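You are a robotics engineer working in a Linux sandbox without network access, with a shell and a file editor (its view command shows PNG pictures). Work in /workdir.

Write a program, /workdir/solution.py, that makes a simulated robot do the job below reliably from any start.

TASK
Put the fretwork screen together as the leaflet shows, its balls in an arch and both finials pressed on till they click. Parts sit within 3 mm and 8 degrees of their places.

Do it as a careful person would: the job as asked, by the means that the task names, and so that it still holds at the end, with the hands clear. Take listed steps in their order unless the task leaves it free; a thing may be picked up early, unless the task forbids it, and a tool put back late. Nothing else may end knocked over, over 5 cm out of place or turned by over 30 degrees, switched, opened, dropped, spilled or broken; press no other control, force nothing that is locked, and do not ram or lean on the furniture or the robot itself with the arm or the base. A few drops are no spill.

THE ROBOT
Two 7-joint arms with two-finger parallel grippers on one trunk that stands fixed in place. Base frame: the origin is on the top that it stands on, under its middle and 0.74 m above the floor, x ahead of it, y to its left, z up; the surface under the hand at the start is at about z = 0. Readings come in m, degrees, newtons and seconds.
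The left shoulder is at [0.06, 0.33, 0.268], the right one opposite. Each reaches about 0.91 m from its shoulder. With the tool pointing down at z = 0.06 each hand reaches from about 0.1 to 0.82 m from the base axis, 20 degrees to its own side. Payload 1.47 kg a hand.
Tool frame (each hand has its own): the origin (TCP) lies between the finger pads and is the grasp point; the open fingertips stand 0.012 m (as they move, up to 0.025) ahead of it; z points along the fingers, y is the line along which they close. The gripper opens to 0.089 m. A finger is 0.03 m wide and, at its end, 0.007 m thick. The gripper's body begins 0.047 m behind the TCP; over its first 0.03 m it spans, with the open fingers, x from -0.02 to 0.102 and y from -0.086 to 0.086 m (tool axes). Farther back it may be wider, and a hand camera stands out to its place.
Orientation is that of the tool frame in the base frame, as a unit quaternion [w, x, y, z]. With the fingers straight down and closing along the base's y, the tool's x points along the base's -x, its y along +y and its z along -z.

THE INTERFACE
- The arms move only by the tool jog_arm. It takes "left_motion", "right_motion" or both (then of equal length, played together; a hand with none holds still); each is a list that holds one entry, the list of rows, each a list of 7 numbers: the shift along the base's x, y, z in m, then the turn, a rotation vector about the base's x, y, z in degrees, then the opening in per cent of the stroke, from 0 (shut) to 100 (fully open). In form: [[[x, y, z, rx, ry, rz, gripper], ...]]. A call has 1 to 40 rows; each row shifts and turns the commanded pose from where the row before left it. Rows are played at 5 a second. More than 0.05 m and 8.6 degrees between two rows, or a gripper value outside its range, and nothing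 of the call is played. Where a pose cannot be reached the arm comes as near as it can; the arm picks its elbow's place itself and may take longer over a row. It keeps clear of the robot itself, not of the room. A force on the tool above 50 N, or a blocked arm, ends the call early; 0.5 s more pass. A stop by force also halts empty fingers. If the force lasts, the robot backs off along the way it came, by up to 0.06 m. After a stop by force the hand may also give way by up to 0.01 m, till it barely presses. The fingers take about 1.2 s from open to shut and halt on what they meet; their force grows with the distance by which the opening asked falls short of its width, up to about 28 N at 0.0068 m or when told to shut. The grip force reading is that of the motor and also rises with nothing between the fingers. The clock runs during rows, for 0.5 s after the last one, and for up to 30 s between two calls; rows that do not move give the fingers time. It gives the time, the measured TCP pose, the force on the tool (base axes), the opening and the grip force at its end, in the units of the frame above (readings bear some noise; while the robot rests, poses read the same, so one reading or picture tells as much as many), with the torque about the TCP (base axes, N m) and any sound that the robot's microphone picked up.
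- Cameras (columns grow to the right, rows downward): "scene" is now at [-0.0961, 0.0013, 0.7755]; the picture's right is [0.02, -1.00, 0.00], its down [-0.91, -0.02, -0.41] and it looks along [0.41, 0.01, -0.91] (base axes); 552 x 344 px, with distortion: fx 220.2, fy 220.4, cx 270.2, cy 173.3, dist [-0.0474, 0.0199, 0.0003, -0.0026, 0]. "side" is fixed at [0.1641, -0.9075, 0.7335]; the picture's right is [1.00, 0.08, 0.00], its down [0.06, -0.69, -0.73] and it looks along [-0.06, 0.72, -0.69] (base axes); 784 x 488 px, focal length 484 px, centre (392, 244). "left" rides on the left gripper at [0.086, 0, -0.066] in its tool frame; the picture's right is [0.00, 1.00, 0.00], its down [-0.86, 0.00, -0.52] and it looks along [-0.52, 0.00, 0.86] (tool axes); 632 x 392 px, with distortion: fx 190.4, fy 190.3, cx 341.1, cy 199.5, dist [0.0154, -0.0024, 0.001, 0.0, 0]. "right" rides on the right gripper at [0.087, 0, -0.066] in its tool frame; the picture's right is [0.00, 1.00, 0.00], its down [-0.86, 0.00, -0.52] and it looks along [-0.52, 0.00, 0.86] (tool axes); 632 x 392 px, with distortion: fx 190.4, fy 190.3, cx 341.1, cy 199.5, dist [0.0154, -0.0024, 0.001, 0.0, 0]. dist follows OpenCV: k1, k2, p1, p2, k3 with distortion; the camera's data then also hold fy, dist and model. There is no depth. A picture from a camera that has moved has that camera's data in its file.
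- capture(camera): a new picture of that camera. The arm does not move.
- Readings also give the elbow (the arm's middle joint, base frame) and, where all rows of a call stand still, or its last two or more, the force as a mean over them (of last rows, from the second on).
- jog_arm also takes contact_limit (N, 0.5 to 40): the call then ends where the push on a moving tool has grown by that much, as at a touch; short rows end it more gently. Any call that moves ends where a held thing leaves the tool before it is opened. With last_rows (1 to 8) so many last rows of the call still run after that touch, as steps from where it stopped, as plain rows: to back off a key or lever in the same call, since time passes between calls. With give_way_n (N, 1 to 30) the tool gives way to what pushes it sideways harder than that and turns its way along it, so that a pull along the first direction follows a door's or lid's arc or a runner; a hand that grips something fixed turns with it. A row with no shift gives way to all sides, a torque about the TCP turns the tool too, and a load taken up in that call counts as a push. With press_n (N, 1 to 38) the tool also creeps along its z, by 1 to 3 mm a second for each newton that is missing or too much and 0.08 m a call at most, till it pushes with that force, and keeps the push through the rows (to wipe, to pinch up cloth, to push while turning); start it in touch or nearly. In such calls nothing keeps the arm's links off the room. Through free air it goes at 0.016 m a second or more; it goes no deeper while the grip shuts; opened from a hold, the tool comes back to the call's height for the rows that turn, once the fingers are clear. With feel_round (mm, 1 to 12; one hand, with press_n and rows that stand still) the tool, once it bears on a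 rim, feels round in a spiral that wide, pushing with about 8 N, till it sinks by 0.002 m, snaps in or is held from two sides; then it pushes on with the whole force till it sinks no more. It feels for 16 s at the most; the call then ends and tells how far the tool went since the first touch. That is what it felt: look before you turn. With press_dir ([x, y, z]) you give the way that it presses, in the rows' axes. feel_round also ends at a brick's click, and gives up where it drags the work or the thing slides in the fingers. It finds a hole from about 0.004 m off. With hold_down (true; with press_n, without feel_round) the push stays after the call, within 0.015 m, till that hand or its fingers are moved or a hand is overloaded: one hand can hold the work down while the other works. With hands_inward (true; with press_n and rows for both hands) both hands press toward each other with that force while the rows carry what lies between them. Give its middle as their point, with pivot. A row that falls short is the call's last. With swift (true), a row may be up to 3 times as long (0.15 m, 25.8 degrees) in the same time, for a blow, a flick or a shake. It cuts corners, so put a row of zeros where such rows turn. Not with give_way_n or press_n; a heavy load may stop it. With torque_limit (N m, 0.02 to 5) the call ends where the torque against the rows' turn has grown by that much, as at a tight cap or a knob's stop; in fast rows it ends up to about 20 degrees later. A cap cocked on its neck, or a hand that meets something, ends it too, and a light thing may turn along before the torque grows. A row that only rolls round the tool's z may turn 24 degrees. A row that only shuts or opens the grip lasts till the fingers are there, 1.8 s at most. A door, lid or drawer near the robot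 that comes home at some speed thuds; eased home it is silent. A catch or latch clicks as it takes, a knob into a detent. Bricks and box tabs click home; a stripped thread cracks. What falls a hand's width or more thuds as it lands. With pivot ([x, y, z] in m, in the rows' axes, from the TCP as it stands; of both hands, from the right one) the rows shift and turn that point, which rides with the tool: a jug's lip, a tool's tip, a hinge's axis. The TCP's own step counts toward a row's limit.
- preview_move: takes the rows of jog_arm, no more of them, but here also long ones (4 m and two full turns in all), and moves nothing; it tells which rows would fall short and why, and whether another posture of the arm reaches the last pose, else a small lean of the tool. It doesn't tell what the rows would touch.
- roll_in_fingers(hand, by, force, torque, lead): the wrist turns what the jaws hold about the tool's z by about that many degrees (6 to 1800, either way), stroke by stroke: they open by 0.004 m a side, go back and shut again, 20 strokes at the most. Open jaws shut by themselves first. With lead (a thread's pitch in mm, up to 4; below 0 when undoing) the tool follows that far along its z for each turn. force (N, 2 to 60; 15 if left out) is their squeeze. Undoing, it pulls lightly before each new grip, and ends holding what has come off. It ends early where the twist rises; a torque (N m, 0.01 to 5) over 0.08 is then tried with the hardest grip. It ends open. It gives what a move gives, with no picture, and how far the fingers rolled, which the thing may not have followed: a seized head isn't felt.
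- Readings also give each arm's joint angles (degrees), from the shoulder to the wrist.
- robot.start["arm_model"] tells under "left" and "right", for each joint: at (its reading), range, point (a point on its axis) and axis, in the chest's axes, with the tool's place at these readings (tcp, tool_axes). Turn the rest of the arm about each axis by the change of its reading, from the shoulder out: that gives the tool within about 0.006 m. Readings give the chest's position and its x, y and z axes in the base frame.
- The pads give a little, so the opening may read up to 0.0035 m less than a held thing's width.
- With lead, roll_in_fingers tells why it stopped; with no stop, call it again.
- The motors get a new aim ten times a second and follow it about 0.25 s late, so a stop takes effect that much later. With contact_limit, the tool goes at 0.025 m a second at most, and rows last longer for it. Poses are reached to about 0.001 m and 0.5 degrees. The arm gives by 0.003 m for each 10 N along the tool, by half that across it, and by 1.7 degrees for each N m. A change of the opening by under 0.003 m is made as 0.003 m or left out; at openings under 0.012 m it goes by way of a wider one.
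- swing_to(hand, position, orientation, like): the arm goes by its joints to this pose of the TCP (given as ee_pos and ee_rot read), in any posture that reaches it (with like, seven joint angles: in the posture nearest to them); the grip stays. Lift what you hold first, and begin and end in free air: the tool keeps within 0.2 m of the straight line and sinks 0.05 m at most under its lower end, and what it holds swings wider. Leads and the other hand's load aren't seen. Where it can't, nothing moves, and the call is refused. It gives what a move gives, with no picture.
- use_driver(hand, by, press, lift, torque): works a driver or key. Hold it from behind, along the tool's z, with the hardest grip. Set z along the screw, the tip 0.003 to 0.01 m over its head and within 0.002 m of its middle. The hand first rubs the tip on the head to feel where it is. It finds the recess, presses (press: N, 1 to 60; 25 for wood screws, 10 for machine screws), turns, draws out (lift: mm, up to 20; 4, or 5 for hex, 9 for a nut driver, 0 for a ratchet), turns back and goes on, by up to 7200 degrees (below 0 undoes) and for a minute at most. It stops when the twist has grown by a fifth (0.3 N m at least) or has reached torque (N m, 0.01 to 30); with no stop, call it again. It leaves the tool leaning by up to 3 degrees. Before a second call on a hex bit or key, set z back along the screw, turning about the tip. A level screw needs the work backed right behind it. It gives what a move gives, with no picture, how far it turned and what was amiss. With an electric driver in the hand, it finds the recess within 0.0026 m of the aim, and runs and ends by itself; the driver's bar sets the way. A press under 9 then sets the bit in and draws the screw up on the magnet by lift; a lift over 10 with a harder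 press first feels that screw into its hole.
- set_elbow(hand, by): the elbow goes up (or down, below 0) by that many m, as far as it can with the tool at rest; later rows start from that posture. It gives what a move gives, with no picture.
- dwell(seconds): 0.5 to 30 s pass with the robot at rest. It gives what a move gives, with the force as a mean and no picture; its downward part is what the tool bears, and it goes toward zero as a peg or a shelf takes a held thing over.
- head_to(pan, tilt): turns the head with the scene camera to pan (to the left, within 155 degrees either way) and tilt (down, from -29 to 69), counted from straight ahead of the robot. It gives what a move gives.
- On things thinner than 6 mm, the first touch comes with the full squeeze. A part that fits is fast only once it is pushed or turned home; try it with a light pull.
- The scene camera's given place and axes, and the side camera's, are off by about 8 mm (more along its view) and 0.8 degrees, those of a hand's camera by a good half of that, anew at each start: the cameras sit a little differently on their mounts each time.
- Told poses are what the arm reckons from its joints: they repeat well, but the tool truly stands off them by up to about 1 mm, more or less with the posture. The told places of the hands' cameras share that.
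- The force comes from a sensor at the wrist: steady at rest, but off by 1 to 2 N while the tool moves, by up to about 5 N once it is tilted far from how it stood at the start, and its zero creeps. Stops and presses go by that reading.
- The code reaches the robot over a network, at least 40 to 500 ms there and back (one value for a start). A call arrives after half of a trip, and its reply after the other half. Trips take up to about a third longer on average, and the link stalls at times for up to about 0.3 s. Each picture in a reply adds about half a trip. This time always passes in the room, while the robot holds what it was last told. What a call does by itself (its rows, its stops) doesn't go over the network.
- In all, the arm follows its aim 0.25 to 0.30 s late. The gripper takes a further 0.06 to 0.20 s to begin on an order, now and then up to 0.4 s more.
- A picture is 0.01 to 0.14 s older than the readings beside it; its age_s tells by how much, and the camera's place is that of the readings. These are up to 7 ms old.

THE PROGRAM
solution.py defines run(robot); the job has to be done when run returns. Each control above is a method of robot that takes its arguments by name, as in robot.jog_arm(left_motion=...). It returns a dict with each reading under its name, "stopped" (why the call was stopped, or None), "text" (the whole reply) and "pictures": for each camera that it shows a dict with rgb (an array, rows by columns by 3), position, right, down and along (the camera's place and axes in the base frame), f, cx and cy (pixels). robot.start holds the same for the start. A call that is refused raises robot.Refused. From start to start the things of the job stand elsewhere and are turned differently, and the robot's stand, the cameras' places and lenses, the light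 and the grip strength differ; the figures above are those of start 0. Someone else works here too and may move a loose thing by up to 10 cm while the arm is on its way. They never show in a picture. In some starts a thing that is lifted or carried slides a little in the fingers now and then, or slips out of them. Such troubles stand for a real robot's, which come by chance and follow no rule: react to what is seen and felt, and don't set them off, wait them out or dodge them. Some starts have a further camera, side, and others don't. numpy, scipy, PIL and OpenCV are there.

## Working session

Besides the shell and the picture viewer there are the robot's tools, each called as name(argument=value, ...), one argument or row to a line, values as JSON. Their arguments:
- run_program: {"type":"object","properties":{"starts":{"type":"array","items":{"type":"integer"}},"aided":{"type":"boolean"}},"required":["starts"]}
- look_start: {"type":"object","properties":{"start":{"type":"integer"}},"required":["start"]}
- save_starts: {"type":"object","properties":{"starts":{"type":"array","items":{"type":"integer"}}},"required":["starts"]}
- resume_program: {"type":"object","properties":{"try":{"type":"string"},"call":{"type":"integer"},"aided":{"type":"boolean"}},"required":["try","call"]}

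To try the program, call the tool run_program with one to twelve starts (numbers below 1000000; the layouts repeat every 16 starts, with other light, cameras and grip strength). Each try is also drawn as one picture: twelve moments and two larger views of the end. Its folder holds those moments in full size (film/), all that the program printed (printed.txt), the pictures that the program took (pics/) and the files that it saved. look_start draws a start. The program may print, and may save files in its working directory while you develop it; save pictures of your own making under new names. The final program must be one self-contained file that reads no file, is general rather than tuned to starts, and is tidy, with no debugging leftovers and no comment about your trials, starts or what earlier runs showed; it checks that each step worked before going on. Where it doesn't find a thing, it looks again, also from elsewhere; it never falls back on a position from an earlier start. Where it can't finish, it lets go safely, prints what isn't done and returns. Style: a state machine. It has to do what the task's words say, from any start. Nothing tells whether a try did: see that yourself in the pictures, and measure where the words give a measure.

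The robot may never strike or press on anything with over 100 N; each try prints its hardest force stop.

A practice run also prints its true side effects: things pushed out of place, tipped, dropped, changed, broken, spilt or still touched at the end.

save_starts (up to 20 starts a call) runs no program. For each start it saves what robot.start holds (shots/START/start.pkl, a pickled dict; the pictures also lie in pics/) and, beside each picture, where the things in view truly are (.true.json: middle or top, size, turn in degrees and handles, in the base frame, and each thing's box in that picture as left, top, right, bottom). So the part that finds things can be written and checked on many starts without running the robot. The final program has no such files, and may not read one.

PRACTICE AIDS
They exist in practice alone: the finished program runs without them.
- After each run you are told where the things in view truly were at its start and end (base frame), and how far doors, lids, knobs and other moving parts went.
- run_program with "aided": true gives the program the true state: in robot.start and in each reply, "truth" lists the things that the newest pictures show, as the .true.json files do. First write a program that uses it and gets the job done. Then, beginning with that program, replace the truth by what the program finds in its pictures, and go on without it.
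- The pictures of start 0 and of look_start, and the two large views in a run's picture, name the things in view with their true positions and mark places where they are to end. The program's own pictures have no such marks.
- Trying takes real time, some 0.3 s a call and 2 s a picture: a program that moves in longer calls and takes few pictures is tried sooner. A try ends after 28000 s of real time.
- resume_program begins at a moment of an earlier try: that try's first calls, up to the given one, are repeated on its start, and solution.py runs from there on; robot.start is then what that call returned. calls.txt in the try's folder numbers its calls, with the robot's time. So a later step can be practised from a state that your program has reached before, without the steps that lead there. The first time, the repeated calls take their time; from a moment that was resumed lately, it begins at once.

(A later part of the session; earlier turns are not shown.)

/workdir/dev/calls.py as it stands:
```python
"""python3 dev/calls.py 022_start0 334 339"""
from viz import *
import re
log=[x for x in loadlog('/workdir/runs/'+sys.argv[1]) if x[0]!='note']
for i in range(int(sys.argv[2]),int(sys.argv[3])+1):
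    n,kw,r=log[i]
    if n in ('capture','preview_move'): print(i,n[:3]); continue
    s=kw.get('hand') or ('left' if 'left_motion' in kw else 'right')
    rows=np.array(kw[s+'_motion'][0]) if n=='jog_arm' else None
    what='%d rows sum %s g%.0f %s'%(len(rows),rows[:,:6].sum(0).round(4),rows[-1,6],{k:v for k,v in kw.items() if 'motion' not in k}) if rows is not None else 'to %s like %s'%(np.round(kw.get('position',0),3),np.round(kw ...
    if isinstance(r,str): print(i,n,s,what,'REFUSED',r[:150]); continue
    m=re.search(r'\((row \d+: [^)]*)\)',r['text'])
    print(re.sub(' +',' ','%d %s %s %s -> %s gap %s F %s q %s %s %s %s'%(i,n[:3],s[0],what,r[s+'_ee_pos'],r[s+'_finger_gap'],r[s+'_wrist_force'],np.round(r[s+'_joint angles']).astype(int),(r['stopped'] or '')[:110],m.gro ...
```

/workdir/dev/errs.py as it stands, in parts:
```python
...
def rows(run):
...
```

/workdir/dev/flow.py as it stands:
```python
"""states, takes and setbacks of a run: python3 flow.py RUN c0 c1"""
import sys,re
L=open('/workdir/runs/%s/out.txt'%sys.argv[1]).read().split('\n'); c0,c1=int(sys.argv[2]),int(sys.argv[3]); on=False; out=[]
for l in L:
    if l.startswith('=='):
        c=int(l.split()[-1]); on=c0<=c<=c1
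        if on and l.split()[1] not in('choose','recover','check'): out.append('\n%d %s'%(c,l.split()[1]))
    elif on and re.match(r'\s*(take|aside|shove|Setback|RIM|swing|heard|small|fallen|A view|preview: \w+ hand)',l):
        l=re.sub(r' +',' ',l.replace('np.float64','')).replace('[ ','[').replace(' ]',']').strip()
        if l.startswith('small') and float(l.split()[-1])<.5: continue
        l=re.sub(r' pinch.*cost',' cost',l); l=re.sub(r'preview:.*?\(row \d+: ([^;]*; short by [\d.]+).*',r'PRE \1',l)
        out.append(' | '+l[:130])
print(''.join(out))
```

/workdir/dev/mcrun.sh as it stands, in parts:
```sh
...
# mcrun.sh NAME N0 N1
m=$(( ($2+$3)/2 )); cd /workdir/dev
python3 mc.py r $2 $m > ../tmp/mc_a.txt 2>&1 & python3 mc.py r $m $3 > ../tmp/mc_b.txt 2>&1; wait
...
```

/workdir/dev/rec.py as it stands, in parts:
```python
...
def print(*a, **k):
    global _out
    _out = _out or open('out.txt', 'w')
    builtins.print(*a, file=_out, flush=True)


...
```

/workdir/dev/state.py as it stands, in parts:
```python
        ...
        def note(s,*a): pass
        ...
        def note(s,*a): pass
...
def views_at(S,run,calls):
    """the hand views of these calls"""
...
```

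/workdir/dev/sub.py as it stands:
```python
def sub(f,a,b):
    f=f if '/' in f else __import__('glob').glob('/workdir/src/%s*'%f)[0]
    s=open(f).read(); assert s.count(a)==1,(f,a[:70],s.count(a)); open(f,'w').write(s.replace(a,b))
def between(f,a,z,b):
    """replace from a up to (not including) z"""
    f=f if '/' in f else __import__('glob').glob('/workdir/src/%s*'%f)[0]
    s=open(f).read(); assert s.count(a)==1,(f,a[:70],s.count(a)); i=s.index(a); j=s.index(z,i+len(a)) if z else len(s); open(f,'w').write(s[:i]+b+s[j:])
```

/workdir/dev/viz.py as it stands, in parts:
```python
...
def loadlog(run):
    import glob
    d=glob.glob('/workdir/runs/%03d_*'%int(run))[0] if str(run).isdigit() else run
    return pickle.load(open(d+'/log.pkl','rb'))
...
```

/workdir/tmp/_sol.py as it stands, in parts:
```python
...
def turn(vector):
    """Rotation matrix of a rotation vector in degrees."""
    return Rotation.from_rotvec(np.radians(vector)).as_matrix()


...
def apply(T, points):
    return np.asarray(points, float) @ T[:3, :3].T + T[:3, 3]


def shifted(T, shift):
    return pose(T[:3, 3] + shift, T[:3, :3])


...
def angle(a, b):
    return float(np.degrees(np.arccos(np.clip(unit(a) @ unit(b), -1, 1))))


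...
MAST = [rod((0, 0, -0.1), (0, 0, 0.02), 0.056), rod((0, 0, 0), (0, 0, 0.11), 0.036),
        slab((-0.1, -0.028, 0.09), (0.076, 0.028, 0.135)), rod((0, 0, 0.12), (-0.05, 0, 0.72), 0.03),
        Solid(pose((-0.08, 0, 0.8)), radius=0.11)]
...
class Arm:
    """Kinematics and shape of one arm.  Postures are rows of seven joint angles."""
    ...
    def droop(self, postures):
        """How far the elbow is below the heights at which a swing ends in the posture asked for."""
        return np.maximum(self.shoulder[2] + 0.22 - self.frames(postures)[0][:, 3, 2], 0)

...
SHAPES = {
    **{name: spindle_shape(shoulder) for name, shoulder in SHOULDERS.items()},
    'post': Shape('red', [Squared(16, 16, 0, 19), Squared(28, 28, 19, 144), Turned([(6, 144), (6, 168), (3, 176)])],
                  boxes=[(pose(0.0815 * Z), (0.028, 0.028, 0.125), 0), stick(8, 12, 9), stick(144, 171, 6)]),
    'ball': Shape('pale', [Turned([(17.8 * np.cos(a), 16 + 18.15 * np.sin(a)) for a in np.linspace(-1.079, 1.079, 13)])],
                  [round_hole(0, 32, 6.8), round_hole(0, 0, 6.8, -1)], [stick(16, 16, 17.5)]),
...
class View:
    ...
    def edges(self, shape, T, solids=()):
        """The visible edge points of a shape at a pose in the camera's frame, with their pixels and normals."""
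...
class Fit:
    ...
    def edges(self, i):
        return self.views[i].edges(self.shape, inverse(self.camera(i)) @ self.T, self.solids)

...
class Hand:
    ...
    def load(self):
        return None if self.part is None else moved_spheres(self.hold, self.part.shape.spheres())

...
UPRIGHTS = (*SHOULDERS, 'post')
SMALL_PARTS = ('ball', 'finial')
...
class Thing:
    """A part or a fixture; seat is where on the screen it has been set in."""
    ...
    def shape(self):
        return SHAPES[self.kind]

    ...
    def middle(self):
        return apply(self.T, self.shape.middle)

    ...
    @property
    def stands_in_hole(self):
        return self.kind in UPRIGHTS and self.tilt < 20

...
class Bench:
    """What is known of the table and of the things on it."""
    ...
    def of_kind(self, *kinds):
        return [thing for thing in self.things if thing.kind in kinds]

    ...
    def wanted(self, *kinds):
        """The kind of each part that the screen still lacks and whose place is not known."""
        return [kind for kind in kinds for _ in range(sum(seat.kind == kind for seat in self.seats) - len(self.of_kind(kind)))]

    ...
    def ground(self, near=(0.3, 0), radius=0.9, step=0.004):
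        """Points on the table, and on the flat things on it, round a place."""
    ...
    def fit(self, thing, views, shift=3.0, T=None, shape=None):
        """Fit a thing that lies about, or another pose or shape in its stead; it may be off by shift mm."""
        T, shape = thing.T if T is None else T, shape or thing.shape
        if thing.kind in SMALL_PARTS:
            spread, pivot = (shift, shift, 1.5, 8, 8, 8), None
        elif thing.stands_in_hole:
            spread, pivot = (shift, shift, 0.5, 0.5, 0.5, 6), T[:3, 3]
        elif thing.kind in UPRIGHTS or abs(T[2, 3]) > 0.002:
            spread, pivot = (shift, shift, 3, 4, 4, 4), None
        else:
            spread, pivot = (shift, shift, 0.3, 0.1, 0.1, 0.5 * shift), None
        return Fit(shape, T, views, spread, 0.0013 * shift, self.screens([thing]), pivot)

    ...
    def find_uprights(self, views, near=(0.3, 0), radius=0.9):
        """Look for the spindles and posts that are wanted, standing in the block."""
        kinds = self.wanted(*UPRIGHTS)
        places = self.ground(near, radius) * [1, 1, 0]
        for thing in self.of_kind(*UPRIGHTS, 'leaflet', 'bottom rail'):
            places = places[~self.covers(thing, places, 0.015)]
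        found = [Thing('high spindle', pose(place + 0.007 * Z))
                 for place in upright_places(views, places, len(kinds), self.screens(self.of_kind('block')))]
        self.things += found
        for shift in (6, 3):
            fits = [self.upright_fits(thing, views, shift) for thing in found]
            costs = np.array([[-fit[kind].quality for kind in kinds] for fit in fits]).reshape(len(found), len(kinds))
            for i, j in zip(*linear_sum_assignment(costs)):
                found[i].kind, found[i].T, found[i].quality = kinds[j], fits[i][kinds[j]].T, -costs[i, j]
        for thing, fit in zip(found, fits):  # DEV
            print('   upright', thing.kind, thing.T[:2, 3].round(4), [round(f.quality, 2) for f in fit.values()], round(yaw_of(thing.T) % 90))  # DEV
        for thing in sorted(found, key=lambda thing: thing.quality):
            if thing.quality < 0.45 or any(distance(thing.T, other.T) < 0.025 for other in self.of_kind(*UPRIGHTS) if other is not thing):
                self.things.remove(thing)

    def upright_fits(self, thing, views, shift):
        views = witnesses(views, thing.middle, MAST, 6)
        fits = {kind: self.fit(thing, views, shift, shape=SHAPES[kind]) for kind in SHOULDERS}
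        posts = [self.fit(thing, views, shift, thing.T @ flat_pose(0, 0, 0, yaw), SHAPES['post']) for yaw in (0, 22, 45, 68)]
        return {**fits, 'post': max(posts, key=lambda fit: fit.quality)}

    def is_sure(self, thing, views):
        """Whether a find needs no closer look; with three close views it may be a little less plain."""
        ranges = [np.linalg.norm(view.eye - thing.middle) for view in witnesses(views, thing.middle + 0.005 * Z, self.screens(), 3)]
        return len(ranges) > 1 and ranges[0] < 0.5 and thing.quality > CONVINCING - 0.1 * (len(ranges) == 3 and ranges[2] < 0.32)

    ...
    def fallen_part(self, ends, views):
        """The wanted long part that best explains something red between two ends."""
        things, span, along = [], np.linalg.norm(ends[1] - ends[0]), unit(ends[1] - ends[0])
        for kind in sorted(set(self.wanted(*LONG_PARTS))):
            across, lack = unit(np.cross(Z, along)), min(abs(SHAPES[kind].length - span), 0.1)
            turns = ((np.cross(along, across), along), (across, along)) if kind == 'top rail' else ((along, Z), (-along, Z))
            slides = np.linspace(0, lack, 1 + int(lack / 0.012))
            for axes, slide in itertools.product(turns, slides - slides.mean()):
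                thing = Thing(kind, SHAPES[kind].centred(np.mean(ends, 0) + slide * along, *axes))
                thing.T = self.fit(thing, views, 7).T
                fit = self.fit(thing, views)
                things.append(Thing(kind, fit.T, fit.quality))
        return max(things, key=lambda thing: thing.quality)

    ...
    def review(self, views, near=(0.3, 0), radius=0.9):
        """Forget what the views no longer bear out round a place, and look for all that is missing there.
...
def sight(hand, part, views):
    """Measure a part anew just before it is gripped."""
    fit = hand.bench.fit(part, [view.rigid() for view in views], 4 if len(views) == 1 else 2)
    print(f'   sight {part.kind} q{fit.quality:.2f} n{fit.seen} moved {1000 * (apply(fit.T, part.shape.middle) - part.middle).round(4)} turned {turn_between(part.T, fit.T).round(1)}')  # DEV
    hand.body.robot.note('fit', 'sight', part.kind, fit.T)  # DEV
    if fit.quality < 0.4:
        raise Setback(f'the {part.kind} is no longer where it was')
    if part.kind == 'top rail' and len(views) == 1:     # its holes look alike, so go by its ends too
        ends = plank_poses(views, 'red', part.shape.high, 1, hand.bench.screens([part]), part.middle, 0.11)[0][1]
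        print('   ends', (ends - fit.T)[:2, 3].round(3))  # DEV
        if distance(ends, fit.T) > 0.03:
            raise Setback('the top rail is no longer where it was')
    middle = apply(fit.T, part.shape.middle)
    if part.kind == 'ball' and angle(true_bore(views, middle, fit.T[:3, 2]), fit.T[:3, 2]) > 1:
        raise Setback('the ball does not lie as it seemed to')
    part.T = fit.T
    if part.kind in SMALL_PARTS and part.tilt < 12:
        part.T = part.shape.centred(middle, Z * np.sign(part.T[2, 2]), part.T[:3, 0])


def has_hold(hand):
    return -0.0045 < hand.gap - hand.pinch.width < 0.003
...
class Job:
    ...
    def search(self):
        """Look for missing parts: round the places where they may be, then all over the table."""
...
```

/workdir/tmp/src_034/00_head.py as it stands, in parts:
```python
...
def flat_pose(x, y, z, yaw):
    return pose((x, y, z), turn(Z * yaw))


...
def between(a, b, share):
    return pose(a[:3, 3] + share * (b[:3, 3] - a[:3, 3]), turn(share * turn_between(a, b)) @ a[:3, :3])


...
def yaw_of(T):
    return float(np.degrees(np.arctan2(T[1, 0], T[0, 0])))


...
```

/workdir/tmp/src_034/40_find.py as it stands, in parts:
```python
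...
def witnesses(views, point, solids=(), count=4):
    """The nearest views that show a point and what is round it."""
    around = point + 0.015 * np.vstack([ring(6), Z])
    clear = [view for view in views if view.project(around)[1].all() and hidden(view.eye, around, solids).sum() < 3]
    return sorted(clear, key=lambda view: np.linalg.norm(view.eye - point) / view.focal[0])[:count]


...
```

View /workdir/tmp/o.png

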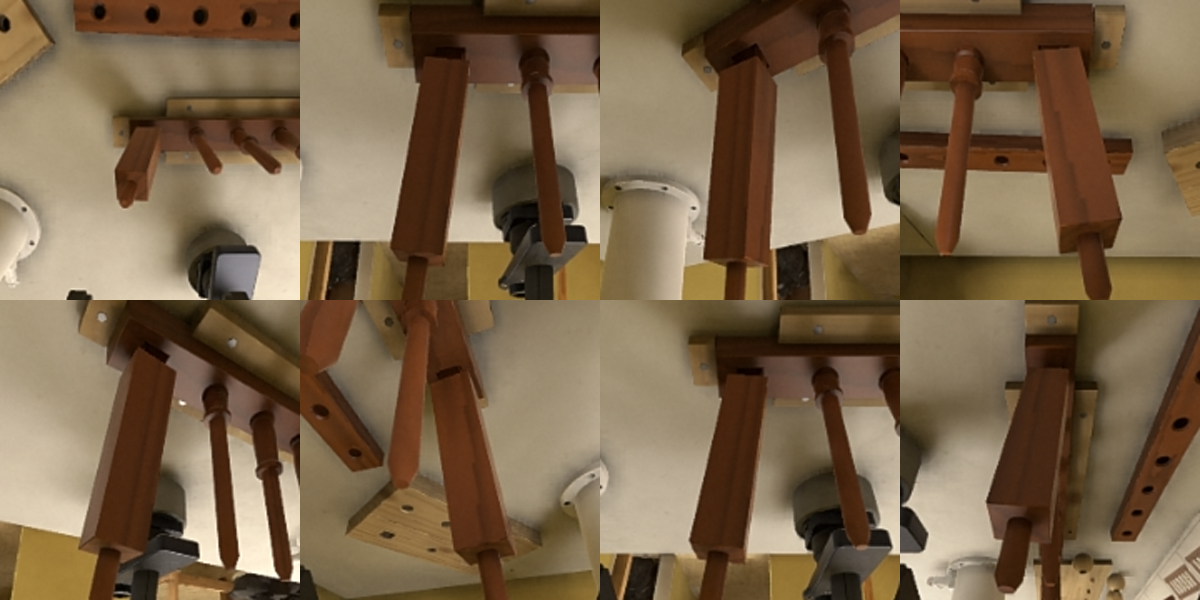

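```bash
cd /workdir; sed -n '/^def upright_places/,/^def /p' src/40_find.py | head -24; cat > /tmp/ed.py <<'E'
import sys; sys.path.insert(0,'/workdir/dev')
from sub import *
sub('60','''        """Look for the spindles and posts that are wanted, standing in the block."""''','''        """Look for the spindles and posts that are wanted and stand upright."""''')
sub('60',"""        for thing in self.of_kind(*UPRIGHTS, 'leaflet', 'bottom rail'):
""","""        for thing in self.of_kind(*UPRIGHTS, 'leaflet') + [self.rail] * (not self.surveyed):
""")
between('60',"    def upright_fits(self","    def is_sure",'''    def upright_fits(self, thing, views, shift):
        """The best fit of each kind of upright; one that has been let go may stand on top of things, not in a hole."""
        views = witnesses(views, thing.middle, MAST, 6)
        heights = [0.007] + [self.ground(thing.middle, 0.006)[:, 2].max(initial=0)] * self.surveyed
        return {kind: max((self.fit(thing, views, shift, flat_pose(*thing.T[:2, 3], height, yaw_of(thing.T) + yaw), SHAPES[kind])
                           for height in heights for yaw in ((0, 22, 45, 68) if kind == 'post' else (0,))), key=lambda fit: fit.quality)
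                for kind in UPRIGHTS}

''')
sub('60',"""        elif thing.stands_in_hole:
            spread, pivot = (shift, shift, 0.5, 0.5, 0.5, 6), T[:3, 3]
""","""        elif thing.stands:
            spread, pivot = (shift, shift, 0.5 if T[2, 3] < 0.01 else 3, 0.5, 0.5, 6), T[:3, 3]
""")
E
python3 /tmp/ed.py; sed -i 's/stands_in_hole/stands/g' src/*.py dev/*.py; sed -n '/^def flat_pose/,/^$/p;/^def yaw_of/,/^$/p' src/00_head.py; cat > /tmp/t.py <<'E'
import sys; sys.path.insert(0,'/workdir/dev')
from state import *
S=build.load(); np.set_printoptions(linewidth=200,suppress=True,legacy='1.25')
def bench_at(run,call):
    log=loadlog('/workdir/runs/'+run); n=0
    for name,kw,r in log[1:]:
        if name=='note':
            if kw[0]=='bench': note=kw
            continue
        n+=1
        if n>call: break
    B=S.Bench(); B.edges=note[2]; B.surveyed=True
    for kind,T,seat in note[1]:
        t=S.Thing(kind,T); B.things.append(t)
        if seat is not None: t.seat=B.seats[seat]; t.seat.part=t
    return B
for run,c0,c1,spot in (('034_start78',290,302,(.19,.104)),('034_start79',375,388,(.345,.54)),('034_start83',265,278,(.24,.27)),('033_start72',448,462,(.34,.3)),('033_start72',469,484,(.26,.54)),('034_start65',194,207,(.19,-.05))):
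    B=bench_at(run,c0); vs=views_at(S,run,range(c0,c1+1)); before=list(B.things); print(run,B.wanted(*S.PART_KINDS))
    B.review(vs,np.array([*spot,0.03]),.25)
    for t in B.things:
        if t not in before: print('  FOUND',t.kind,t.middle.round(4),round(t.tilt),round(t.quality,2), [x.get('middle') or x for x in vs[-1].truth if t.kind.split()[-1] in x['name']][:0])
    print('  truth',[(x['name'],[v for k,v in x.items() if 'middle' in k or k=='at' or k=='position']) for x in vs[-1].truth if t.kind.split()[-1] in x['name']])
E
python3 /tmp/t.py 2>&1 | grep -v review | cut -c1-260
```

```text
def upright_places(views, places, count, solids=()):
    """At which of the places something red stands upright."""
    for heights in ((0.09,), (0.04, 0.07, 0.1, 0.125, 0.15)):
        votes, counts = colour_votes(views, 'red', places[:, None] + np.outer(heights, Z), solids)
        scores = votes.sum(1) / (counts.sum(1) + 0.5 * len(heights))
        places, scores = places[scores > 0.3], scores[scores > 0.3]
    tops = [(np.linalg.norm(places - places[i], axis=1) < 0.025) & (scores > 0.85 * scores[i]) for i in peaks(places, scores, 0.04, 0.55, count)]
    return np.array([places[top].mean(0) for top in tops])
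def flat_pose(x, y, z, yaw):
    return pose((x, y, z), turn(Z * yaw))

def yaw_of(T):
    return float(np.degrees(np.arctan2(T[1, 0], T[0, 0])))

034_start78 ['post']
   upright post [0.1849 0.1192] [0.13, 0.14, 0.15, 0.21] 79
   fallen post [0.1828 0.1137 0.0935] 171.2 0.59
   fallen post [0.1835 0.1159 0.0726] 173.4 0.29
   fallen post [0.241  0.3293 0.0447] 77.3 0.1
   fallen post [0.2212 0.1181 0.0746] 126.1 0.06
  FOUND post [0.1828 0.1137 0.0935] 171 0.59 []
  truth [('end post', []), ('end post', [])]
034_start79 ['post']
   upright post [0.3446 0.5409] [0.17, 0.16, 0.21, 0.89] 23
  FOUND post [0.3444 0.5409 0.1137] 0 0.89 []
  truth [('end post', []), ('end post', [])]
034_start83 ['low spindle']
   upright low spindle [0.2408 0.2685] [0.78, 0.67, 0.57, 0.27] 87
  FOUND low spindle [0.2408 0.2688 0.1045] 0 0.78 []
  truth [('low spindle', []), ('middle spindle', []), ('high spindle', []), ('middle spindle', []), ('low spindle', [])]
033_start72 ['post']
   upright post [0.2625 0.5377] [0.25, 0.27, 0.3, 0.52] 72
   fallen post [0.4102 0.3204 0.0134] 90.0 0.73
   fallen post [0.4103 0.3203 0.0137] 90.1 0.72
   fallen post [0.4039 0.3082 0.0338] 89.8 0.3
   fallen post [0.3999 0.2879 0.0572] 38.5 0.18
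  FOUND post [0.4102 0.3204 0.0134] 90 0.73 []
  truth [('end post', []), ('end post', [])]
033_start72 ['post']
   fallen post [0.4229 0.371  0.0327] 114.4 0.44
   fallen post [0.3709 0.341  0.0564] 50.5 0.29
  truth [('maple ball', []), ('maple ball', []), ('maple ball', []), ('maple ball', []), ('maple ball', [])]
034_start65 ['high spindle']
   fallen high spindle [ 0.2245 -0.05    0.0301] 71.4 0.71
   fallen high spindle [ 0.2389 -0.0586  0.0406] 35.3 0.32
  FOUND high spindle [ 0.2245 -0.05    0.0301] 71 0.71 []
  truth [('low spindle', []), ('middle spindle', []), ('high spindle', []), ('middle spindle', []), ('low spindle', [])]
```

```bash
cd /workdir; sed -n '/    def centred/,/^$/p' src/20_shapes.py; cat > /tmp/ed.py <<'E'
import sys; sys.path.insert(0,'/workdir/dev')
from sub import *
sub('60',"""            turns = ((np.cross(along, across), along), (across, along)) if kind == 'top rail' else ((along, Z), (-along, Z))
""","""            if kind == 'top rail':
                turns = [(np.cross(along, across), along), (across, along)]
            else:
                rolls = (0, 30, 60) if kind == 'post' and abs(along[2]) > 0.3 else (0,)
                turns = [(axis, turn(axis * roll) @ Z) for axis in (along, -along) for roll in rolls if axis[2] > -0.85]
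""")
E
python3 /tmp/ed.py; sed -i "s/^for run,c0,c1,spot in .*/for run,c0,c1,spot in (('034_start78',290,302,(.19,.104)),('034_start78',309,322,(.19,.104)),('034_start65',194,207,(.19,-.05))):/; /print('  truth'/d" /tmp/t.py; python3 /tmp/t.py 2>&1 | grep -v review | cut -c1-260
```

```text
    def centred(self, middle, axis, across=X):
        """The pose with this middle and axis."""
        return axis_pose(middle - unit(axis) * self.middle[2], axis, across)

034_start78 ['post']
   upright post [0.1849 0.1192] [0.13, 0.14, 0.15, 0.21] 79
   fallen post [0.1814 0.1151 0.1063] 8.8 0.74
   fallen post [0.1725 0.1111 0.0625] 15.5 0.2
   fallen post [0.241  0.3293 0.0447] 77.3 0.1
   fallen post [0.22   0.1175 0.0732] 125.0 0.07
  FOUND post [0.1814 0.1151 0.1063] 9 0.74 []
034_start78 ['post']
   upright post [0.1895 0.1045] [0.21, 0.23, 0.24, 0.79] 90
  FOUND post [0.1895 0.1045 0.0951] 0 0.79 []
034_start65 ['high spindle']
   fallen high spindle [ 0.2245 -0.05    0.0301] 71.4 0.71
   fallen high spindle [ 0.2389 -0.0586  0.0406] 35.3 0.32
  FOUND high spindle [ 0.2245 -0.05    0.0301] 71 0.71 []
```

```bash
cd /workdir; awk '/call 4(2[0-9]|3[0-5])$/{p=1} /call 44[3-9]$/{p=0} p' runs/034_start82/out.txt | grep -v review | cut -c1-200 | tail -22; python3 dev/flow.py 034_start82 300 436 | cut -c1-200; cd dev; python3 calls.py 034_start82 433 445 | cut -c1-200
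```

```text
== check ('middle spindle', 0.05) clock 726.9 cpu 116 call 435
   check middle spindle q0.65 n132 off [ 0.6 -0.6 -0.4]
== choose ('middle spindle', 0.05) clock 726.9 cpu 116 call 436
Setback: no clear way for the right arm to its rest
== recover ('middle spindle', -0.05) clock 739.3 cpu 120 call 439
== choose ('middle spindle', -0.05) clock 739.3 cpu 120 call 439
Setback: no clear way for the right arm to its rest
== recover ('middle spindle', -0.05) clock 751.1 cpu 124 call 442

300 place | heard thud | Setback: the middle spindle has left the fingers
305 search | fallen middle spindle [0.2117 0.0457 0.0225] 77.7 0.73 | fallen middle spindle [0.2109 -0.0195 0.0819] 38.8 0.2
320 fetch | take middle spindle right lean 75 cost 287 opening 0.034 z [0.02 -0.04 -1.] yaw 112 q [71. 2. -1. 136. -3. 43. -40.]
331 place | swing refused [69. -41. 63. 171. -22. 83. 134.] | swing refused [65. -49. 71. 172. -15. 80. 126.] | Setback: the right hand cannot get there
339 place | swing refused [69. -41. 63. 171. -22. 83. 134.] | swing refused [65. -49. 71. 172. -15. 80. 126.] | Setback: the right hand cannot get there
343 place | swing refused [69. -41. 63. 171. -22. 83. 134.] | swing refused [65. -49. 71. 172. -15. 80. 126.] | Setback: the right hand cannot get there
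347 put_aside | aside middle spindle [0.242 -0.026 0.005] -> [0.377 -0.03 0.01]
358 search | fallen middle spindle [0.4495 0.0058 0.0092] 90.0 0.87
376 fetch | take middle spindle right lean 90 cost 339 opening 0.034 z [-0. -0. -1.] yaw 22 q [24. 28. 17. 105. -10. 49. 24.]
388 place | RIM | RIM | RIM | Setback: no clear way for the right arm to its rest
433 cap
434 jog r 2 rows sum [0. 0. 0. 0. 0. 0.] g29 {} -> [0.1727, -0.102, 0.1319] gap 0.0257 F [-0.4, 0.9, -0.8] q [9 -37 121 158 -41 71 158] 
435 jog r 9 rows sum [-0.0599 -0.0011 -0.0026 0. 0. 0. ] g29 {} -> [0.1122, -0.1023, 0.1293] gap 0.0257 F [-0.5, 1.0, -0.6] q [11 -37 128 151 -33 79 155] 
436 cap
437 jog r 10 rows sum [-0.025 -0.0433 0. 0. 0. 0. ] g29 {'contact_limit': 12} -> [0.0874, -0.146, 0.1288] gap 0.0257 F [0.0, 0.8, -0.9] q [17 -33 132 153 -26 85 157] 
438 jog r 10 rows sum [-0.05 -0.0006 -0.0021 0. 0. 0. ] g29 {'contact_limit': 12} -> [0.0374, -0.1463, 0.1273] gap 0.0257 F [0.1, 0.9, -0.8] q [17 -36 135 144 -21 91 155] 
439 jog r 10 rows sum [-0.05 -0.0006 -0.0021 0. 0. 0. ] g29 {'contact_limit': 12} -> [-0.013, -0.1471, 0.1249] gap 0.0257 F [-0.2, 0.8, -0.7] q [17 -40 138 135 -18 97 153] 
440 jog r 10 rows sum [-0.05 -0.0006 -0.0021 0. 0. 0. ] g29 {'contact_limit': 12} -> [-0.0625, -0.1482, 0.1236] gap 0.0257 F [-0.2, 0.9, -0.9] q [16 -44 141 126 -15 103 151] 
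441 jog r 10 rows sum [-0.0499 -0.0005 -0.0022 0. 0. 0. ] g29 {'contact_limit': 12} -> [-0.1121, -0.1486, 0.1216] gap 0.0257 F [-0.4, 1.0, -0.9] q [15 -49 143 115 -13 109 149] 
442 jog r 10 rows sum [-0.0499 -0.0006 -0.0022 0. 0. 0. ] g29 {'contact_limit': 12} -> [-0.1619, -0.1493, 0.1194] gap 0.0257 F [-0.4, 0.7, -1.1] q [13 -55 144 103 -12 115 147] 
443 jog r 10 rows sum [-0.0499 -0.0006 -0.0022 0. 0. 0. ] g29 {'contact_limit': 12} -> [-0.2123, -0.15, 0.1169] gap 0.0257 F [-0.4, 0.8, -0.6] q [10 -61 145 88 -10 123 145] 
444 swi r to [-0.333 -0.055 0.491] like [24. -55. 90. 55. -9. 113. 122.] -> [-0.3333, -0.0549, 0.49] gap 0.0257 F [0.0, 0.9, -0.9] q [25 -56 87 56 -7 112 121] 
445 swi r to [-0.209 -0.321 0.873] like [38. -48. 35. 22. -8. 103. 100.] -> [-0.2085, -0.3215, 0.8724] gap 0.0257 F [-0.1, 1.1, -0.5] q [37 -45 40 17 -12 106 100] 
```

```bash
cd /workdir; cat dev/errs.py; for r in 034_start82:388 034_start81:217 033_start71:490; do awk -v c="call ${r#*:}\$" '$0~c{p=1;next} /^==/{p=0} p' runs/${r%:*}/out.txt | grep -E "hold|lowered|set |eased" | cut -c1-150 | head -14; echo; done
```

```text
"""estimate minus truth for noted fits, no pictures needed: python3 dev/errs.py 022_start1 240 270"""
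from viz import *
S=build.load()
def rows(run):
    log=loadlog('/workdir/runs/'+run); n=0; truth=[]; last=dict(log[0][2]); cam=None
    for name,kw,r in log[1:]:
        if name=='note':
            if kw[0]=='fit':
                tag,kind,T=kw[1:4]; m=S.apply(T,S.SHAPES[kind].middle); ts=[t for t in truth if kind in t['name']]
                t=min(ts,key=lambda t:np.linalg.norm(m-t['centre'])) if ts else None
                tool=S.pose(last[cam+'_ee_pos'],S.Rotation.from_quat(np.roll(last[cam+'_ee_rot'],-1)).as_matrix())
                yield dict(call=n,tag=tag,kind=kind,T=T,m=m,t=t,tool=tool,side=cam,extra=kw[4:])
            continue
        n+=1
        if isinstance(r,str): continue
        if name=='capture': truth=r.get('truth',[]); cam=kw['camera']
        else: last.update(r)
if __name__=='__main__':
    for e in rows(sys.argv[1]):
        if int(sys.argv[2])<=e['call']<=int(sys.argv[3]):
            t=e['t']; print(e['call'],e['tag'],e['kind'],e['m'].round(4),'err',t and (1000*(e['m']-t['centre'])).round(1),'tilt %.1f'%S.angle(e['T'][:3,2],S.Z),t and t['tilt'],'yaw %.1f'%S.yaw_of(e['T']),t and t['yaw'])
   set middle spindle cost 62 drop 0.000 tool z [1.   0.01 0.  ] x [-0.  0.  1.] q [ 49. -23.  78. 162. -50.  86. 148.]
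   hold middle spindle q0.65  q0.65 n80 gap 0.0115 moved [-0.3  0.6  0.1] turned [-0.   0.7 -0.4]
   eased: short 0.0188 force [0.  0.7 2.9]
   lowered: short 0.0167 lateral [ 0.4 -0.3] force [-0.7  1.1 -0.1]
   hold middle spindle q0.56  q0.56 n81 gap 0.0115 moved [ 0.3 -0.1 -0.3] turned [ 0.  -1.5  0.3]
   set middle spindle cost 62 drop -0.000 tool z [1.   0.01 0.02] x [-0.02 -0.    1.  ] q [ 45. -23.  81. 162. -50.  86. 149.]
   hold middle spindle q0.66  q0.66 n77 gap 0.0115 moved [-0.1  0.1  0.1] turned [ 0.   0.1 -0.3]
   eased: short 0.0190 force [-1.8  0.4  8.4]
   lowered: short 0.0170 lateral [-0.   0.3] force [-1.8  0.4  8.4]
   hold middle spindle q0.67  q0.67 n75 gap 0.0115 moved [ 0.3 -0.1  0.3] turned [-0.   0.6  0.3]
   set middle spindle cost 62 drop 0.000 tool z [1.   0.01 0.  ] x [-0. -0.  1.] q [ 49. -21.  77. 162. -51.  88. 150.]
   hold middle spindle q0.66  q0.66 n79 gap 0.0115 moved [-0.4 -0.  -0.6] turned [ 0.  -0.9 -0.3]
   eased: short 0.0186 force [-0.1  1.5  3. ]
   lowered: short 0.0166 lateral [ 0.2 -0.3] force [-0.7  0.9  0. ]

   set low spindle cost 0 drop 0.000 tool z [-0.86 -0.5   0.  ] x [0. 0. 1.] q [-103.  -36.  138.  113.   89.  119. -146.]
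   hold low spindle q0.67  q0.67 n91 gap 0.0116 moved [-0.   0.4  0.4] turned [-0.   1.1 -0.2]
   eased: short 0.0198 force [-0.5  0.8  5.2]
   lowered: short 0.0178 lateral [ 0.  -0.7] force [-0.5  0.8  5.2]
   hold low spindle q0.67  q0.67 n94 gap 0.0119 moved [ 0.  0. -0.] turned [-0.  -0.4 -0.2]
   set low spindle cost 31 drop 0.000 tool z [-0.86 -0.5  -0.01] x [-0.01  0.    1.  ] q [-102.  -36.  137.  113.   89.  119. -146.]
   hold low spindle q0.68  q0.68 n84 gap 0.0116 moved [ 0.  0. -0.] turned [-0. -0.  0.]
   eased: short 0.0197 force [-0.9  0.8  6.2]
   lowered: short 0.0177 lateral [-0.2 -1.4] force [-0.9  0.8  6.2]
   hold low spindle q0.63  q0.63 n93 gap 0.0119 moved [ 0.   0.  -0.2] turned [ 0.  -0.4 -0.1]
   set low spindle cost 31 drop 0.000 tool z [-0.86 -0.5  -0.  ] x [-0.01  0.01  1.  ] q [-102.  -37.  137.  113.   90.  120. -146.]
   hold low spindle q0.61  q0.61 n93 gap 0.0116 moved [ 0.1 -0.  -0. ] turned [-0.  -0.   0.1]
   eased: short 0.0196 force [-0.2  0.6  3.7]
   lowered: short 0.0176 lateral [-0.7 -1.2] force [-0.2  0.6  3.7]

   set middle spindle cost 0 drop 0.000 tool z [-0.96 -0.26  0.  ] x [0. 0. 1.] q [-101.  -67.  101.  123.   25.  149.  134.]
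   hold middle spindle q0.53  q0.53 n75 gap 0.0115 moved [-0.4  0.3 -0.1] turned [-0.   0.1 -0. ]
   eased: short 0.0175 force [-1.8 -0.6  6. ]
   lowered: short 0.0154 lateral [ 0.1 -0.8] force [-1.  -0.1 -1. ]
   hold middle spindle q0.63  q0.63 n77 gap 0.0115 moved [ 0.2 -0.   0. ] turned [-0.  -0.4  0. ]
   set middle spindle cost 0 drop 0.000 tool z [-0.96 -0.26  0.01] x [0.01 0.   1.  ] q [-101.  -68.  101.  123.   25.  149.  133.]
   hold middle spindle q0.57  q0.57 n75 gap 0.0115 moved [0.  0.  0.1] turned [ 0. -0. -0.]
   eased: short 0.0177 force [-1.2 -1.2  2.5]
   lowered: short 0.0155 lateral [-0.2 -1. ] force [-0.7 -0.4 -0.6]
   hold middle spindle q0.70  q0.70 n79 gap 0.0115 moved [ 0.1 -0.1 -0.1] turned [-0.  -0.5  0.1]
   set middle spindle cost 0 drop -0.000 tool z [-0.96 -0.26  0.02] x [0.01 0.   1.  ] q [-101.  -69.  101.  122.   25.  150.  132.]
   hold middle spindle q0.61  q0.61 n80 gap 0.0115 moved [-0.   0.1  0. ] turned [ 0.   0.  -0.1]
   eased: short 0.0174 force [-1.3 -0.9  5.6]
   lowered: short 0.0155 lateral [ 0.2 -0.3] force [-0.6 -0.1 -0.9]
```

```bash
cd /workdir/dev; cat > lean90.py <<'E'
from errs import *
import glob,re
np.set_printoptions(linewidth=200,suppress=True,legacy='1.25')
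for d in sorted(glob.glob('/workdir/runs/03[1-9]_*')):
    if not re.search(r'take (\w+ spindle|post) \w+ lean (7|8|9|10)\d',open(d+'/out.txt').read()): continue
    run=d.split('/')[-1]; last=-99; out=''
    for e in rows(run):
        if e['tag']=='hold' and e['kind'] in S.UPRIGHTS and abs(e['tool'][2,2])<0.4 and e['t'] and abs(e['T'][2,2])>.95:
            new=e['call']-last>14; last=e['call']
            err=1000*e['tool'][:3,:3].T@(e['m']-e['t']['centre']); ax=np.degrees(e['tool'][:3,:3].T@e['T'][:3,2])
            if new: out+='\n%s %d %s xup%+d:'%(run[:3]+run[9:],e['call'],e['kind'][:4],round(e['tool'][2,0])); k=0
            k+=1
            if k<=2 or (k%2==0 and k<9): out+=' [%4.1f %4.1f %4.1f| ax %.1f tilt %.1f/%s]'%(*err,ax[2],S.angle(e['T'][:3,2],S.Z),e['t']['tilt'])
    print(out[1:])
E
python3 lean90.py 2>&1 | grep . | cut -c1-230
```

```text
03265 453 post xup+1: [ 2.7  0.2  0.4| ax -14.6 tilt 0.3/1] [ 1.5  0.0 -1.5| ax -13.0 tilt 1.8/0]
03370 147 low  xup-1: [ 0.1 -0.1  1.0| ax 0.0 tilt 0.2/1] [ 0.5  0.5  1.8| ax -0.4 tilt 0.4/0]
03371 495 midd xup+1: [-3.9  1.3  3.9| ax -0.1 tilt 0.1/1] [-4.0  0.7  4.4| ax 0.4 tilt 0.3/1] [-4.1  0.6  3.4| ax 0.9 tilt 0.4/0] [-3.9  0.8  4.6| ax 1.2 tilt 0.6/0] [-3.1  1.1  4.4| ax 0.5 tilt 1.1/1]
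03374 340 high xup-1: [ 0.7  0.0 -0.2| ax -0.4 tilt 0.3/0] [ 0.5 -0.5  0.9| ax -0.9 tilt 0.5/0]
03376 337 post xup+1: [ 0.5  0.7  1.5| ax 0.6 tilt 0.7/1] [ 0.7  1.1  1.5| ax 0.8 tilt 0.3/1]
03465 225 high xup+1: [ 2.9  1.2  1.1| ax -14.9 tilt 0.2/1] [ 1.6  0.8  0.8| ax -14.6 tilt 0.5/1]
03465 400 post xup+1: [-0.3 -0.4  0.7| ax -14.4 tilt 0.5/0] [-1.1 -0.1 -1.7| ax -12.8 tilt 1.6/0]
03472 275 midd xup-1: [-1.0  0.5  1.0| ax -0.6 tilt 0.2/0] [-0.8  0.6  1.1| ax -1.0 tilt 0.6/0]
03477 206 high xup+1: [-0.6  1.4  1.4| ax -0.4 tilt 0.2/1] [-0.9  0.9  1.5| ax -0.7 tilt 0.8/0]
03477 285 low  xup+1: [-0.4  0.9  1.3| ax -0.2 tilt 0.1/1] [-1.5  0.8  0.8| ax 0.1 tilt 0.3/1]
03477 496 post xup+1: [ 0.0  0.5  0.8| ax -0.3 tilt 0.5/1] [ 0.2  0.2 -0.1| ax 0.1 tilt 0.4/0]
03481 222 low  xup+1: [-0.3  0.5  2.3| ax -0.9 tilt 0.9/0] [-0.5  1.2  2.1| ax -0.5 tilt 0.1/1] [-0.6  1.0  2.6| ax -0.1 tilt 0.3/1] [-1.9  0.8  2.8| ax 0.3 tilt 0.3/1] [-1.7  0.9  1.2| ax 1.1 tilt 0.5/0]
03482 253 low  xup-1: [-1.0  0.6  0.2| ax -15.0 tilt 0.3/0] [-1.2  0.7  1.0| ax -15.3 tilt 0.3/1]
03482 394 midd xup+1: [-1.7  1.2  2.4| ax -0.6 tilt 0.7/1] [-2.1  0.4  2.5| ax 0.9 tilt 1.2/3] [-1.1  0.8  3.8| ax 0.2 tilt 0.9/2] [-2.0  1.1  3.3| ax 1.2 tilt 0.4/2] [-2.0  1.3  3.7| ax 1.0 tilt 1.7/1]
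```

```bash
cd /workdir/dev; cat > lean90b.py <<'E'
from errs import *
import glob,re
np.set_printoptions(linewidth=200,suppress=True,legacy='1.25')
for d in sorted(glob.glob('/workdir/runs/03[3-9]_*')):
    if not re.search(r'take (\w+ spindle|post) \w+ lean (7|8|9|10)\d',open(d+'/out.txt').read()): continue
    run=d.split('/')[-1]; last=-99; out=''
    for e in rows(run):
        if e['tag']=='sight' and e['kind'] in S.UPRIGHTS and e['t'] and abs(e['T'][2,2])<.5:
            new=e['call']-last>5; last=e['call']
            err=1000*(e['m']-e['t']['centre']); low=1000*S.apply(e['T'],S.SHAPES[e['kind']].edges[:,:3])[:,2].min()
            if new: out+='\n%s %d %s true z %.0f tilt %s:'%(run[:3]+run[9:],e['call'],e['kind'][:4],1000*e['t']['centre'][2],e['t']['tilt'])
            out+=' [%4.1f %4.1f %4.1f| tilt %.1f low %.1f]'%(*err,S.angle(e['T'][:3,2],S.Z),low)
    print(out[1:])
E
python3 lean90b.py 2>&1 | grep . | cut -c1-230
```

```text
03370 137 low  true z 9 tilt 92: [ 0.4  0.3 -1.8| tilt 91.9 low -1.7] [ 0.6  0.3 -1.5| tilt 91.9 low -1.4]
03371 436 midd true z 10 tilt 90: [ 0.3  0.6 -0.5| tilt 89.8 low -0.7] [ 0.3  0.4 -0.6| tilt 89.6 low -1.1]
03371 485 midd true z 10 tilt 90: [ 0.3 -0.2 -1.4| tilt 90.4 low -1.4] [ 0.8 -2.1 -4.3| tilt 90.7 low -4.2]
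03372 386 post true z 14 tilt 90: [-0.4 -0.7  0.5| tilt 89.7 low 0.1] [-0.4 -0.6  0.4| tilt 89.8 low 0.2]
03372 426 post true z 14 tilt 90: [-0.6 -0.6  0.3| tilt 90.0 low 0.2] [-0.8 -0.3  0.4| tilt 89.9 low -0.1]
03374 290 high true z 10 tilt 90: [-0.9  1.1 -1.4| tilt 90.9 low -1.6] [-0.9  0.8 -0.6| tilt 90.7 low -0.8]
03374 330 high true z 10 tilt 90: [-1.2  0.6 -1.0| tilt 89.9 low -1.1] [-0.8  0.6  0.3| tilt 90.4 low 0.2]
03374 480 post true z 33 tilt 91: [ 1.0  0.1  0.1| tilt 90.8 low 18.4] [-0.1 -0.1 -0.2| tilt 90.8 low 17.9]
03376 293 post true z 14 tilt 90: [-0.6 -0.2 -1.3| tilt 89.8 low -1.6] [-0.4 -0.1 -1.1| tilt 89.7 low -1.5]
03376 327 post true z 14 tilt 90: [ 0.5  0.2 -2.2| tilt 89.6 low -2.8] [ 0.6  0.4 -2.1| tilt 89.9 low -2.3]
03465 215 high true z 31 tilt 71: [-1.3 -0.2 -1.4| tilt 70.9 low -1.4] [-1.6 -0.3 -0.6| tilt 70.6 low -1.0]
03465 390 post true z 16 tilt 88: [ 0.2  0.7 -0.6| tilt 88.4 low -0.5] [ 0.0  0.4 -0.2| tilt 88.3 low -0.4]
03465 445 post true z 14 tilt 90: [-0.3 -2.0  0.2| tilt 88.9 low -1.3] [-0.0 -2.0  0.1| tilt 89.3 low -0.9]
03472 264 midd true z 10 tilt 90: [-0.7  0.3 -0.5| tilt 90.2 low -0.4] [-0.5  0.0 -0.2| tilt 90.2 low -0.2]
03477 195 high true z 10 tilt 90: [-1.3  0.1 -2.8| tilt 91.3 low -3.2] [-0.1 -0.3 -1.5| tilt 89.3 low -2.3]
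03477 274 low  true z 9 tilt 92: [-0.8  0.2 -2.1| tilt 93.1 low -3.0] [-0.7  0.1 -1.7| tilt 93.0 low -2.4]
03477 410 midd true z 36 tilt 90: [-0.4 -0.3 -1.0| tilt 89.9 low 24.9] [-0.3 -0.3 -0.6| tilt 89.9 low 25.2]
03477 486 post true z 27 tilt 101: [-0.8  0.6 -0.8| tilt 101.7 low -1.1] [-1.0  0.3 -0.4| tilt 101.8 low -0.7]
03481 212 low  true z 9 tilt 92: [-0.4  1.2 -2.0| tilt 92.8 low -2.5] [-0.5  1.0 -1.3| tilt 92.6 low -1.5]
03482 242 low  true z 21 tilt 102: [ 1.8  0.2 -0.9| tilt 102.8 low -1.3] [ 1.6  0.2 -1.1| tilt 102.4 low -1.1]
03482 326 midd true z 23 tilt 78: [ 1.4 -0.9 -1.2| tilt 77.7 low -0.7] [ 1.6 -0.7 -0.6| tilt 77.4 low -0.3]
03482 383 midd true z 10 tilt 90: [-1.3 -1.8 -1.4| tilt 90.1 low -1.4] [-1.3 -1.8 -1.1| tilt 89.7 low -1.3]
```

```bash
cd /workdir/dev; python3 - <<'E'
from sub import *
sub('70',"""    part.T = fit.T
    if part.kind in SMALL_PARTS and part.tilt < 12:
""","""    part.T = fit.T
    if part.kind in UPRIGHTS:       # the range is what is least sure, and nothing lies under the table
        ray = views[-1].eye - middle
        part.T = shifted(fit.T, ray / ray[2] * max(-apply(fit.T, part.shape.edges[:, :3])[:, 2].min(), 0))
    elif part.kind in SMALL_PARTS and part.tilt < 12:
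""")
E
cat > refused.py <<'E'
from state import *
import glob,re,sys
S=build.load(); np.set_printoptions(linewidth=200,suppress=True,legacy='1.25')
for d in sorted(glob.glob('/workdir/runs/'+sys.argv[1])):
    if 'swing refused' not in open(d+'/out.txt').read(): continue
    log=[x for x in loadlog(d) if x[0]!='note']; last=dict(log[0][2]); arms={s:S.Arm(s,last) for s in('left','right')}; prev=-9
    for n,(name,kw,r) in enumerate(log):
        if isinstance(r,str) and name=='swing_to':
            s=kw['hand']; q=np.array(kw['like'])
            if n-prev>8: print(d[-11:],n,s[0],'gap %.3f'%last[s+'_finger_gap'],np.array(last[s+'_joint angles']).round().astype(int).tolist(),'->',q.round().astype(int).tolist(),np.round(kw['position'],2),'droop',arms[s].droop(q).round(2),r[:110])
            prev=n
        elif isinstance(r,dict): last.update(r)
E
python3 refused.py '03[1-4]_*' | cut -c1-290
```

```text
031_start51 524 r gap 0.025 [140, -36, -79, 116, -152, -60, 60] -> [22, 53, 25, 96, -121, -85, 40] [0.21 0.1  0.23] droop [0.08] it found no way there; nothing moved
031_start53 134 l gap 0.012 [-33, -24, 99, 110, 26, 68, -4] -> [15, 12, 63, 111, -11, 64, 54] [ 0.19 -0.15  0.22] droop [0.] it found no way there; nothing moved
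031_start53 354 r gap 0.035 [86, -57, 43, 171, -36, 86, -64] -> [81, -46, 52, 174, -33, 79, -52] [ 0.17 -0.15  0.21] droop [0.] it found no way there; nothing moved
031_start56 164 r gap 0.034 [121, -29, -101, 151, 11, 73, -150] -> [133, 2, -116, 160, 85, 45, -150] [ 0.33 -0.13  0.05] droop [0.] it found no way there; nothing moved
031_start56 392 r gap 0.034 [-81, -33, 92, 158, 19, 75, 148] -> [-80, 10, 119, 137, -19, 75, 147] [ 0.32 -0.18  0.14] droop [0.] it found no way there; nothing moved
031_start57 467 r gap 0.036 [130, 26, -96, 133, 32, 54, 101] -> [98, -34, -44, 123, 15, 70, 71] [0.25 0.02 0.38] droop [0.] it found no way there; nothing moved
033_start71 445 l gap 0.011 [-95, 0, -42, 149, -30, 98, -25] -> [-94, 43, -110, 176, -23, 90, -44] [0.17 0.2  0.21] droop [0.] it found no way there; nothing moved
033_start71 613 r gap 0.057 [-21, -45, 30, 111, 34, 48, -37] -> [-34, -45, 62, 167, 72, 48, -78] [ 0.34 -0.22  0.09] droop [0.] it found no way there; nothing moved
033_start74 710 r gap 0.035 [64, 52, -115, 170, 45, 65, 127] -> [82, -10, -56, 135, -11, 97, 159] [ 0.27 -0.27  0.18] droop [0.] it found no way there; nothing moved
033_start75 553 r gap 0.025 [39, -16, -113, 127, 10, 95, -70] -> [42, -20, -95, 150, 21, 109, -152] [ 0.2  -0.32  0.22] droop [0.] it found no way there; nothing moved
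034_start65 667 r gap 0.049 [-2, -13, 46, 130, -14, 70, -61] -> [-27, -43, 68, 168, 92, 37, 101] [ 0.35 -0.17  0.08] droop [0.] it found no way there; nothing moved
034_start71 886 r gap 0.026 [64, -39, 42, 166, 107, -54, -145] -> [-19, -38, 143, 162, 95, -67, -169] [ 0.18 -0.01  0.22] droop [0.01] it found no way there; nothing moved
034_start72 427 r gap 0.034 [-81, -33, 92, 157, 19, 75, 147] -> [-91, 6, 92, 133, 10, 83, 140] [ 0.34 -0.27  0.15] droop [0.] it found no way there; nothing moved
034_start72 623 r gap 0.035 [-21, -2, 63, 139, -34, 59, 90] -> [-26, 22, 88, 122, -42, 61, 39] [0.37 0.04 0.19] droop [0.] it found no way there; nothing moved
034_start82 334 r gap 0.012 [46, -63, 17, 168, -66, 62, 100] -> [69, -41, 63, 171, -22, 83, 134] [ 0.17 -0.2   0.18] droop [0.] it found no way there; nothing moved
```

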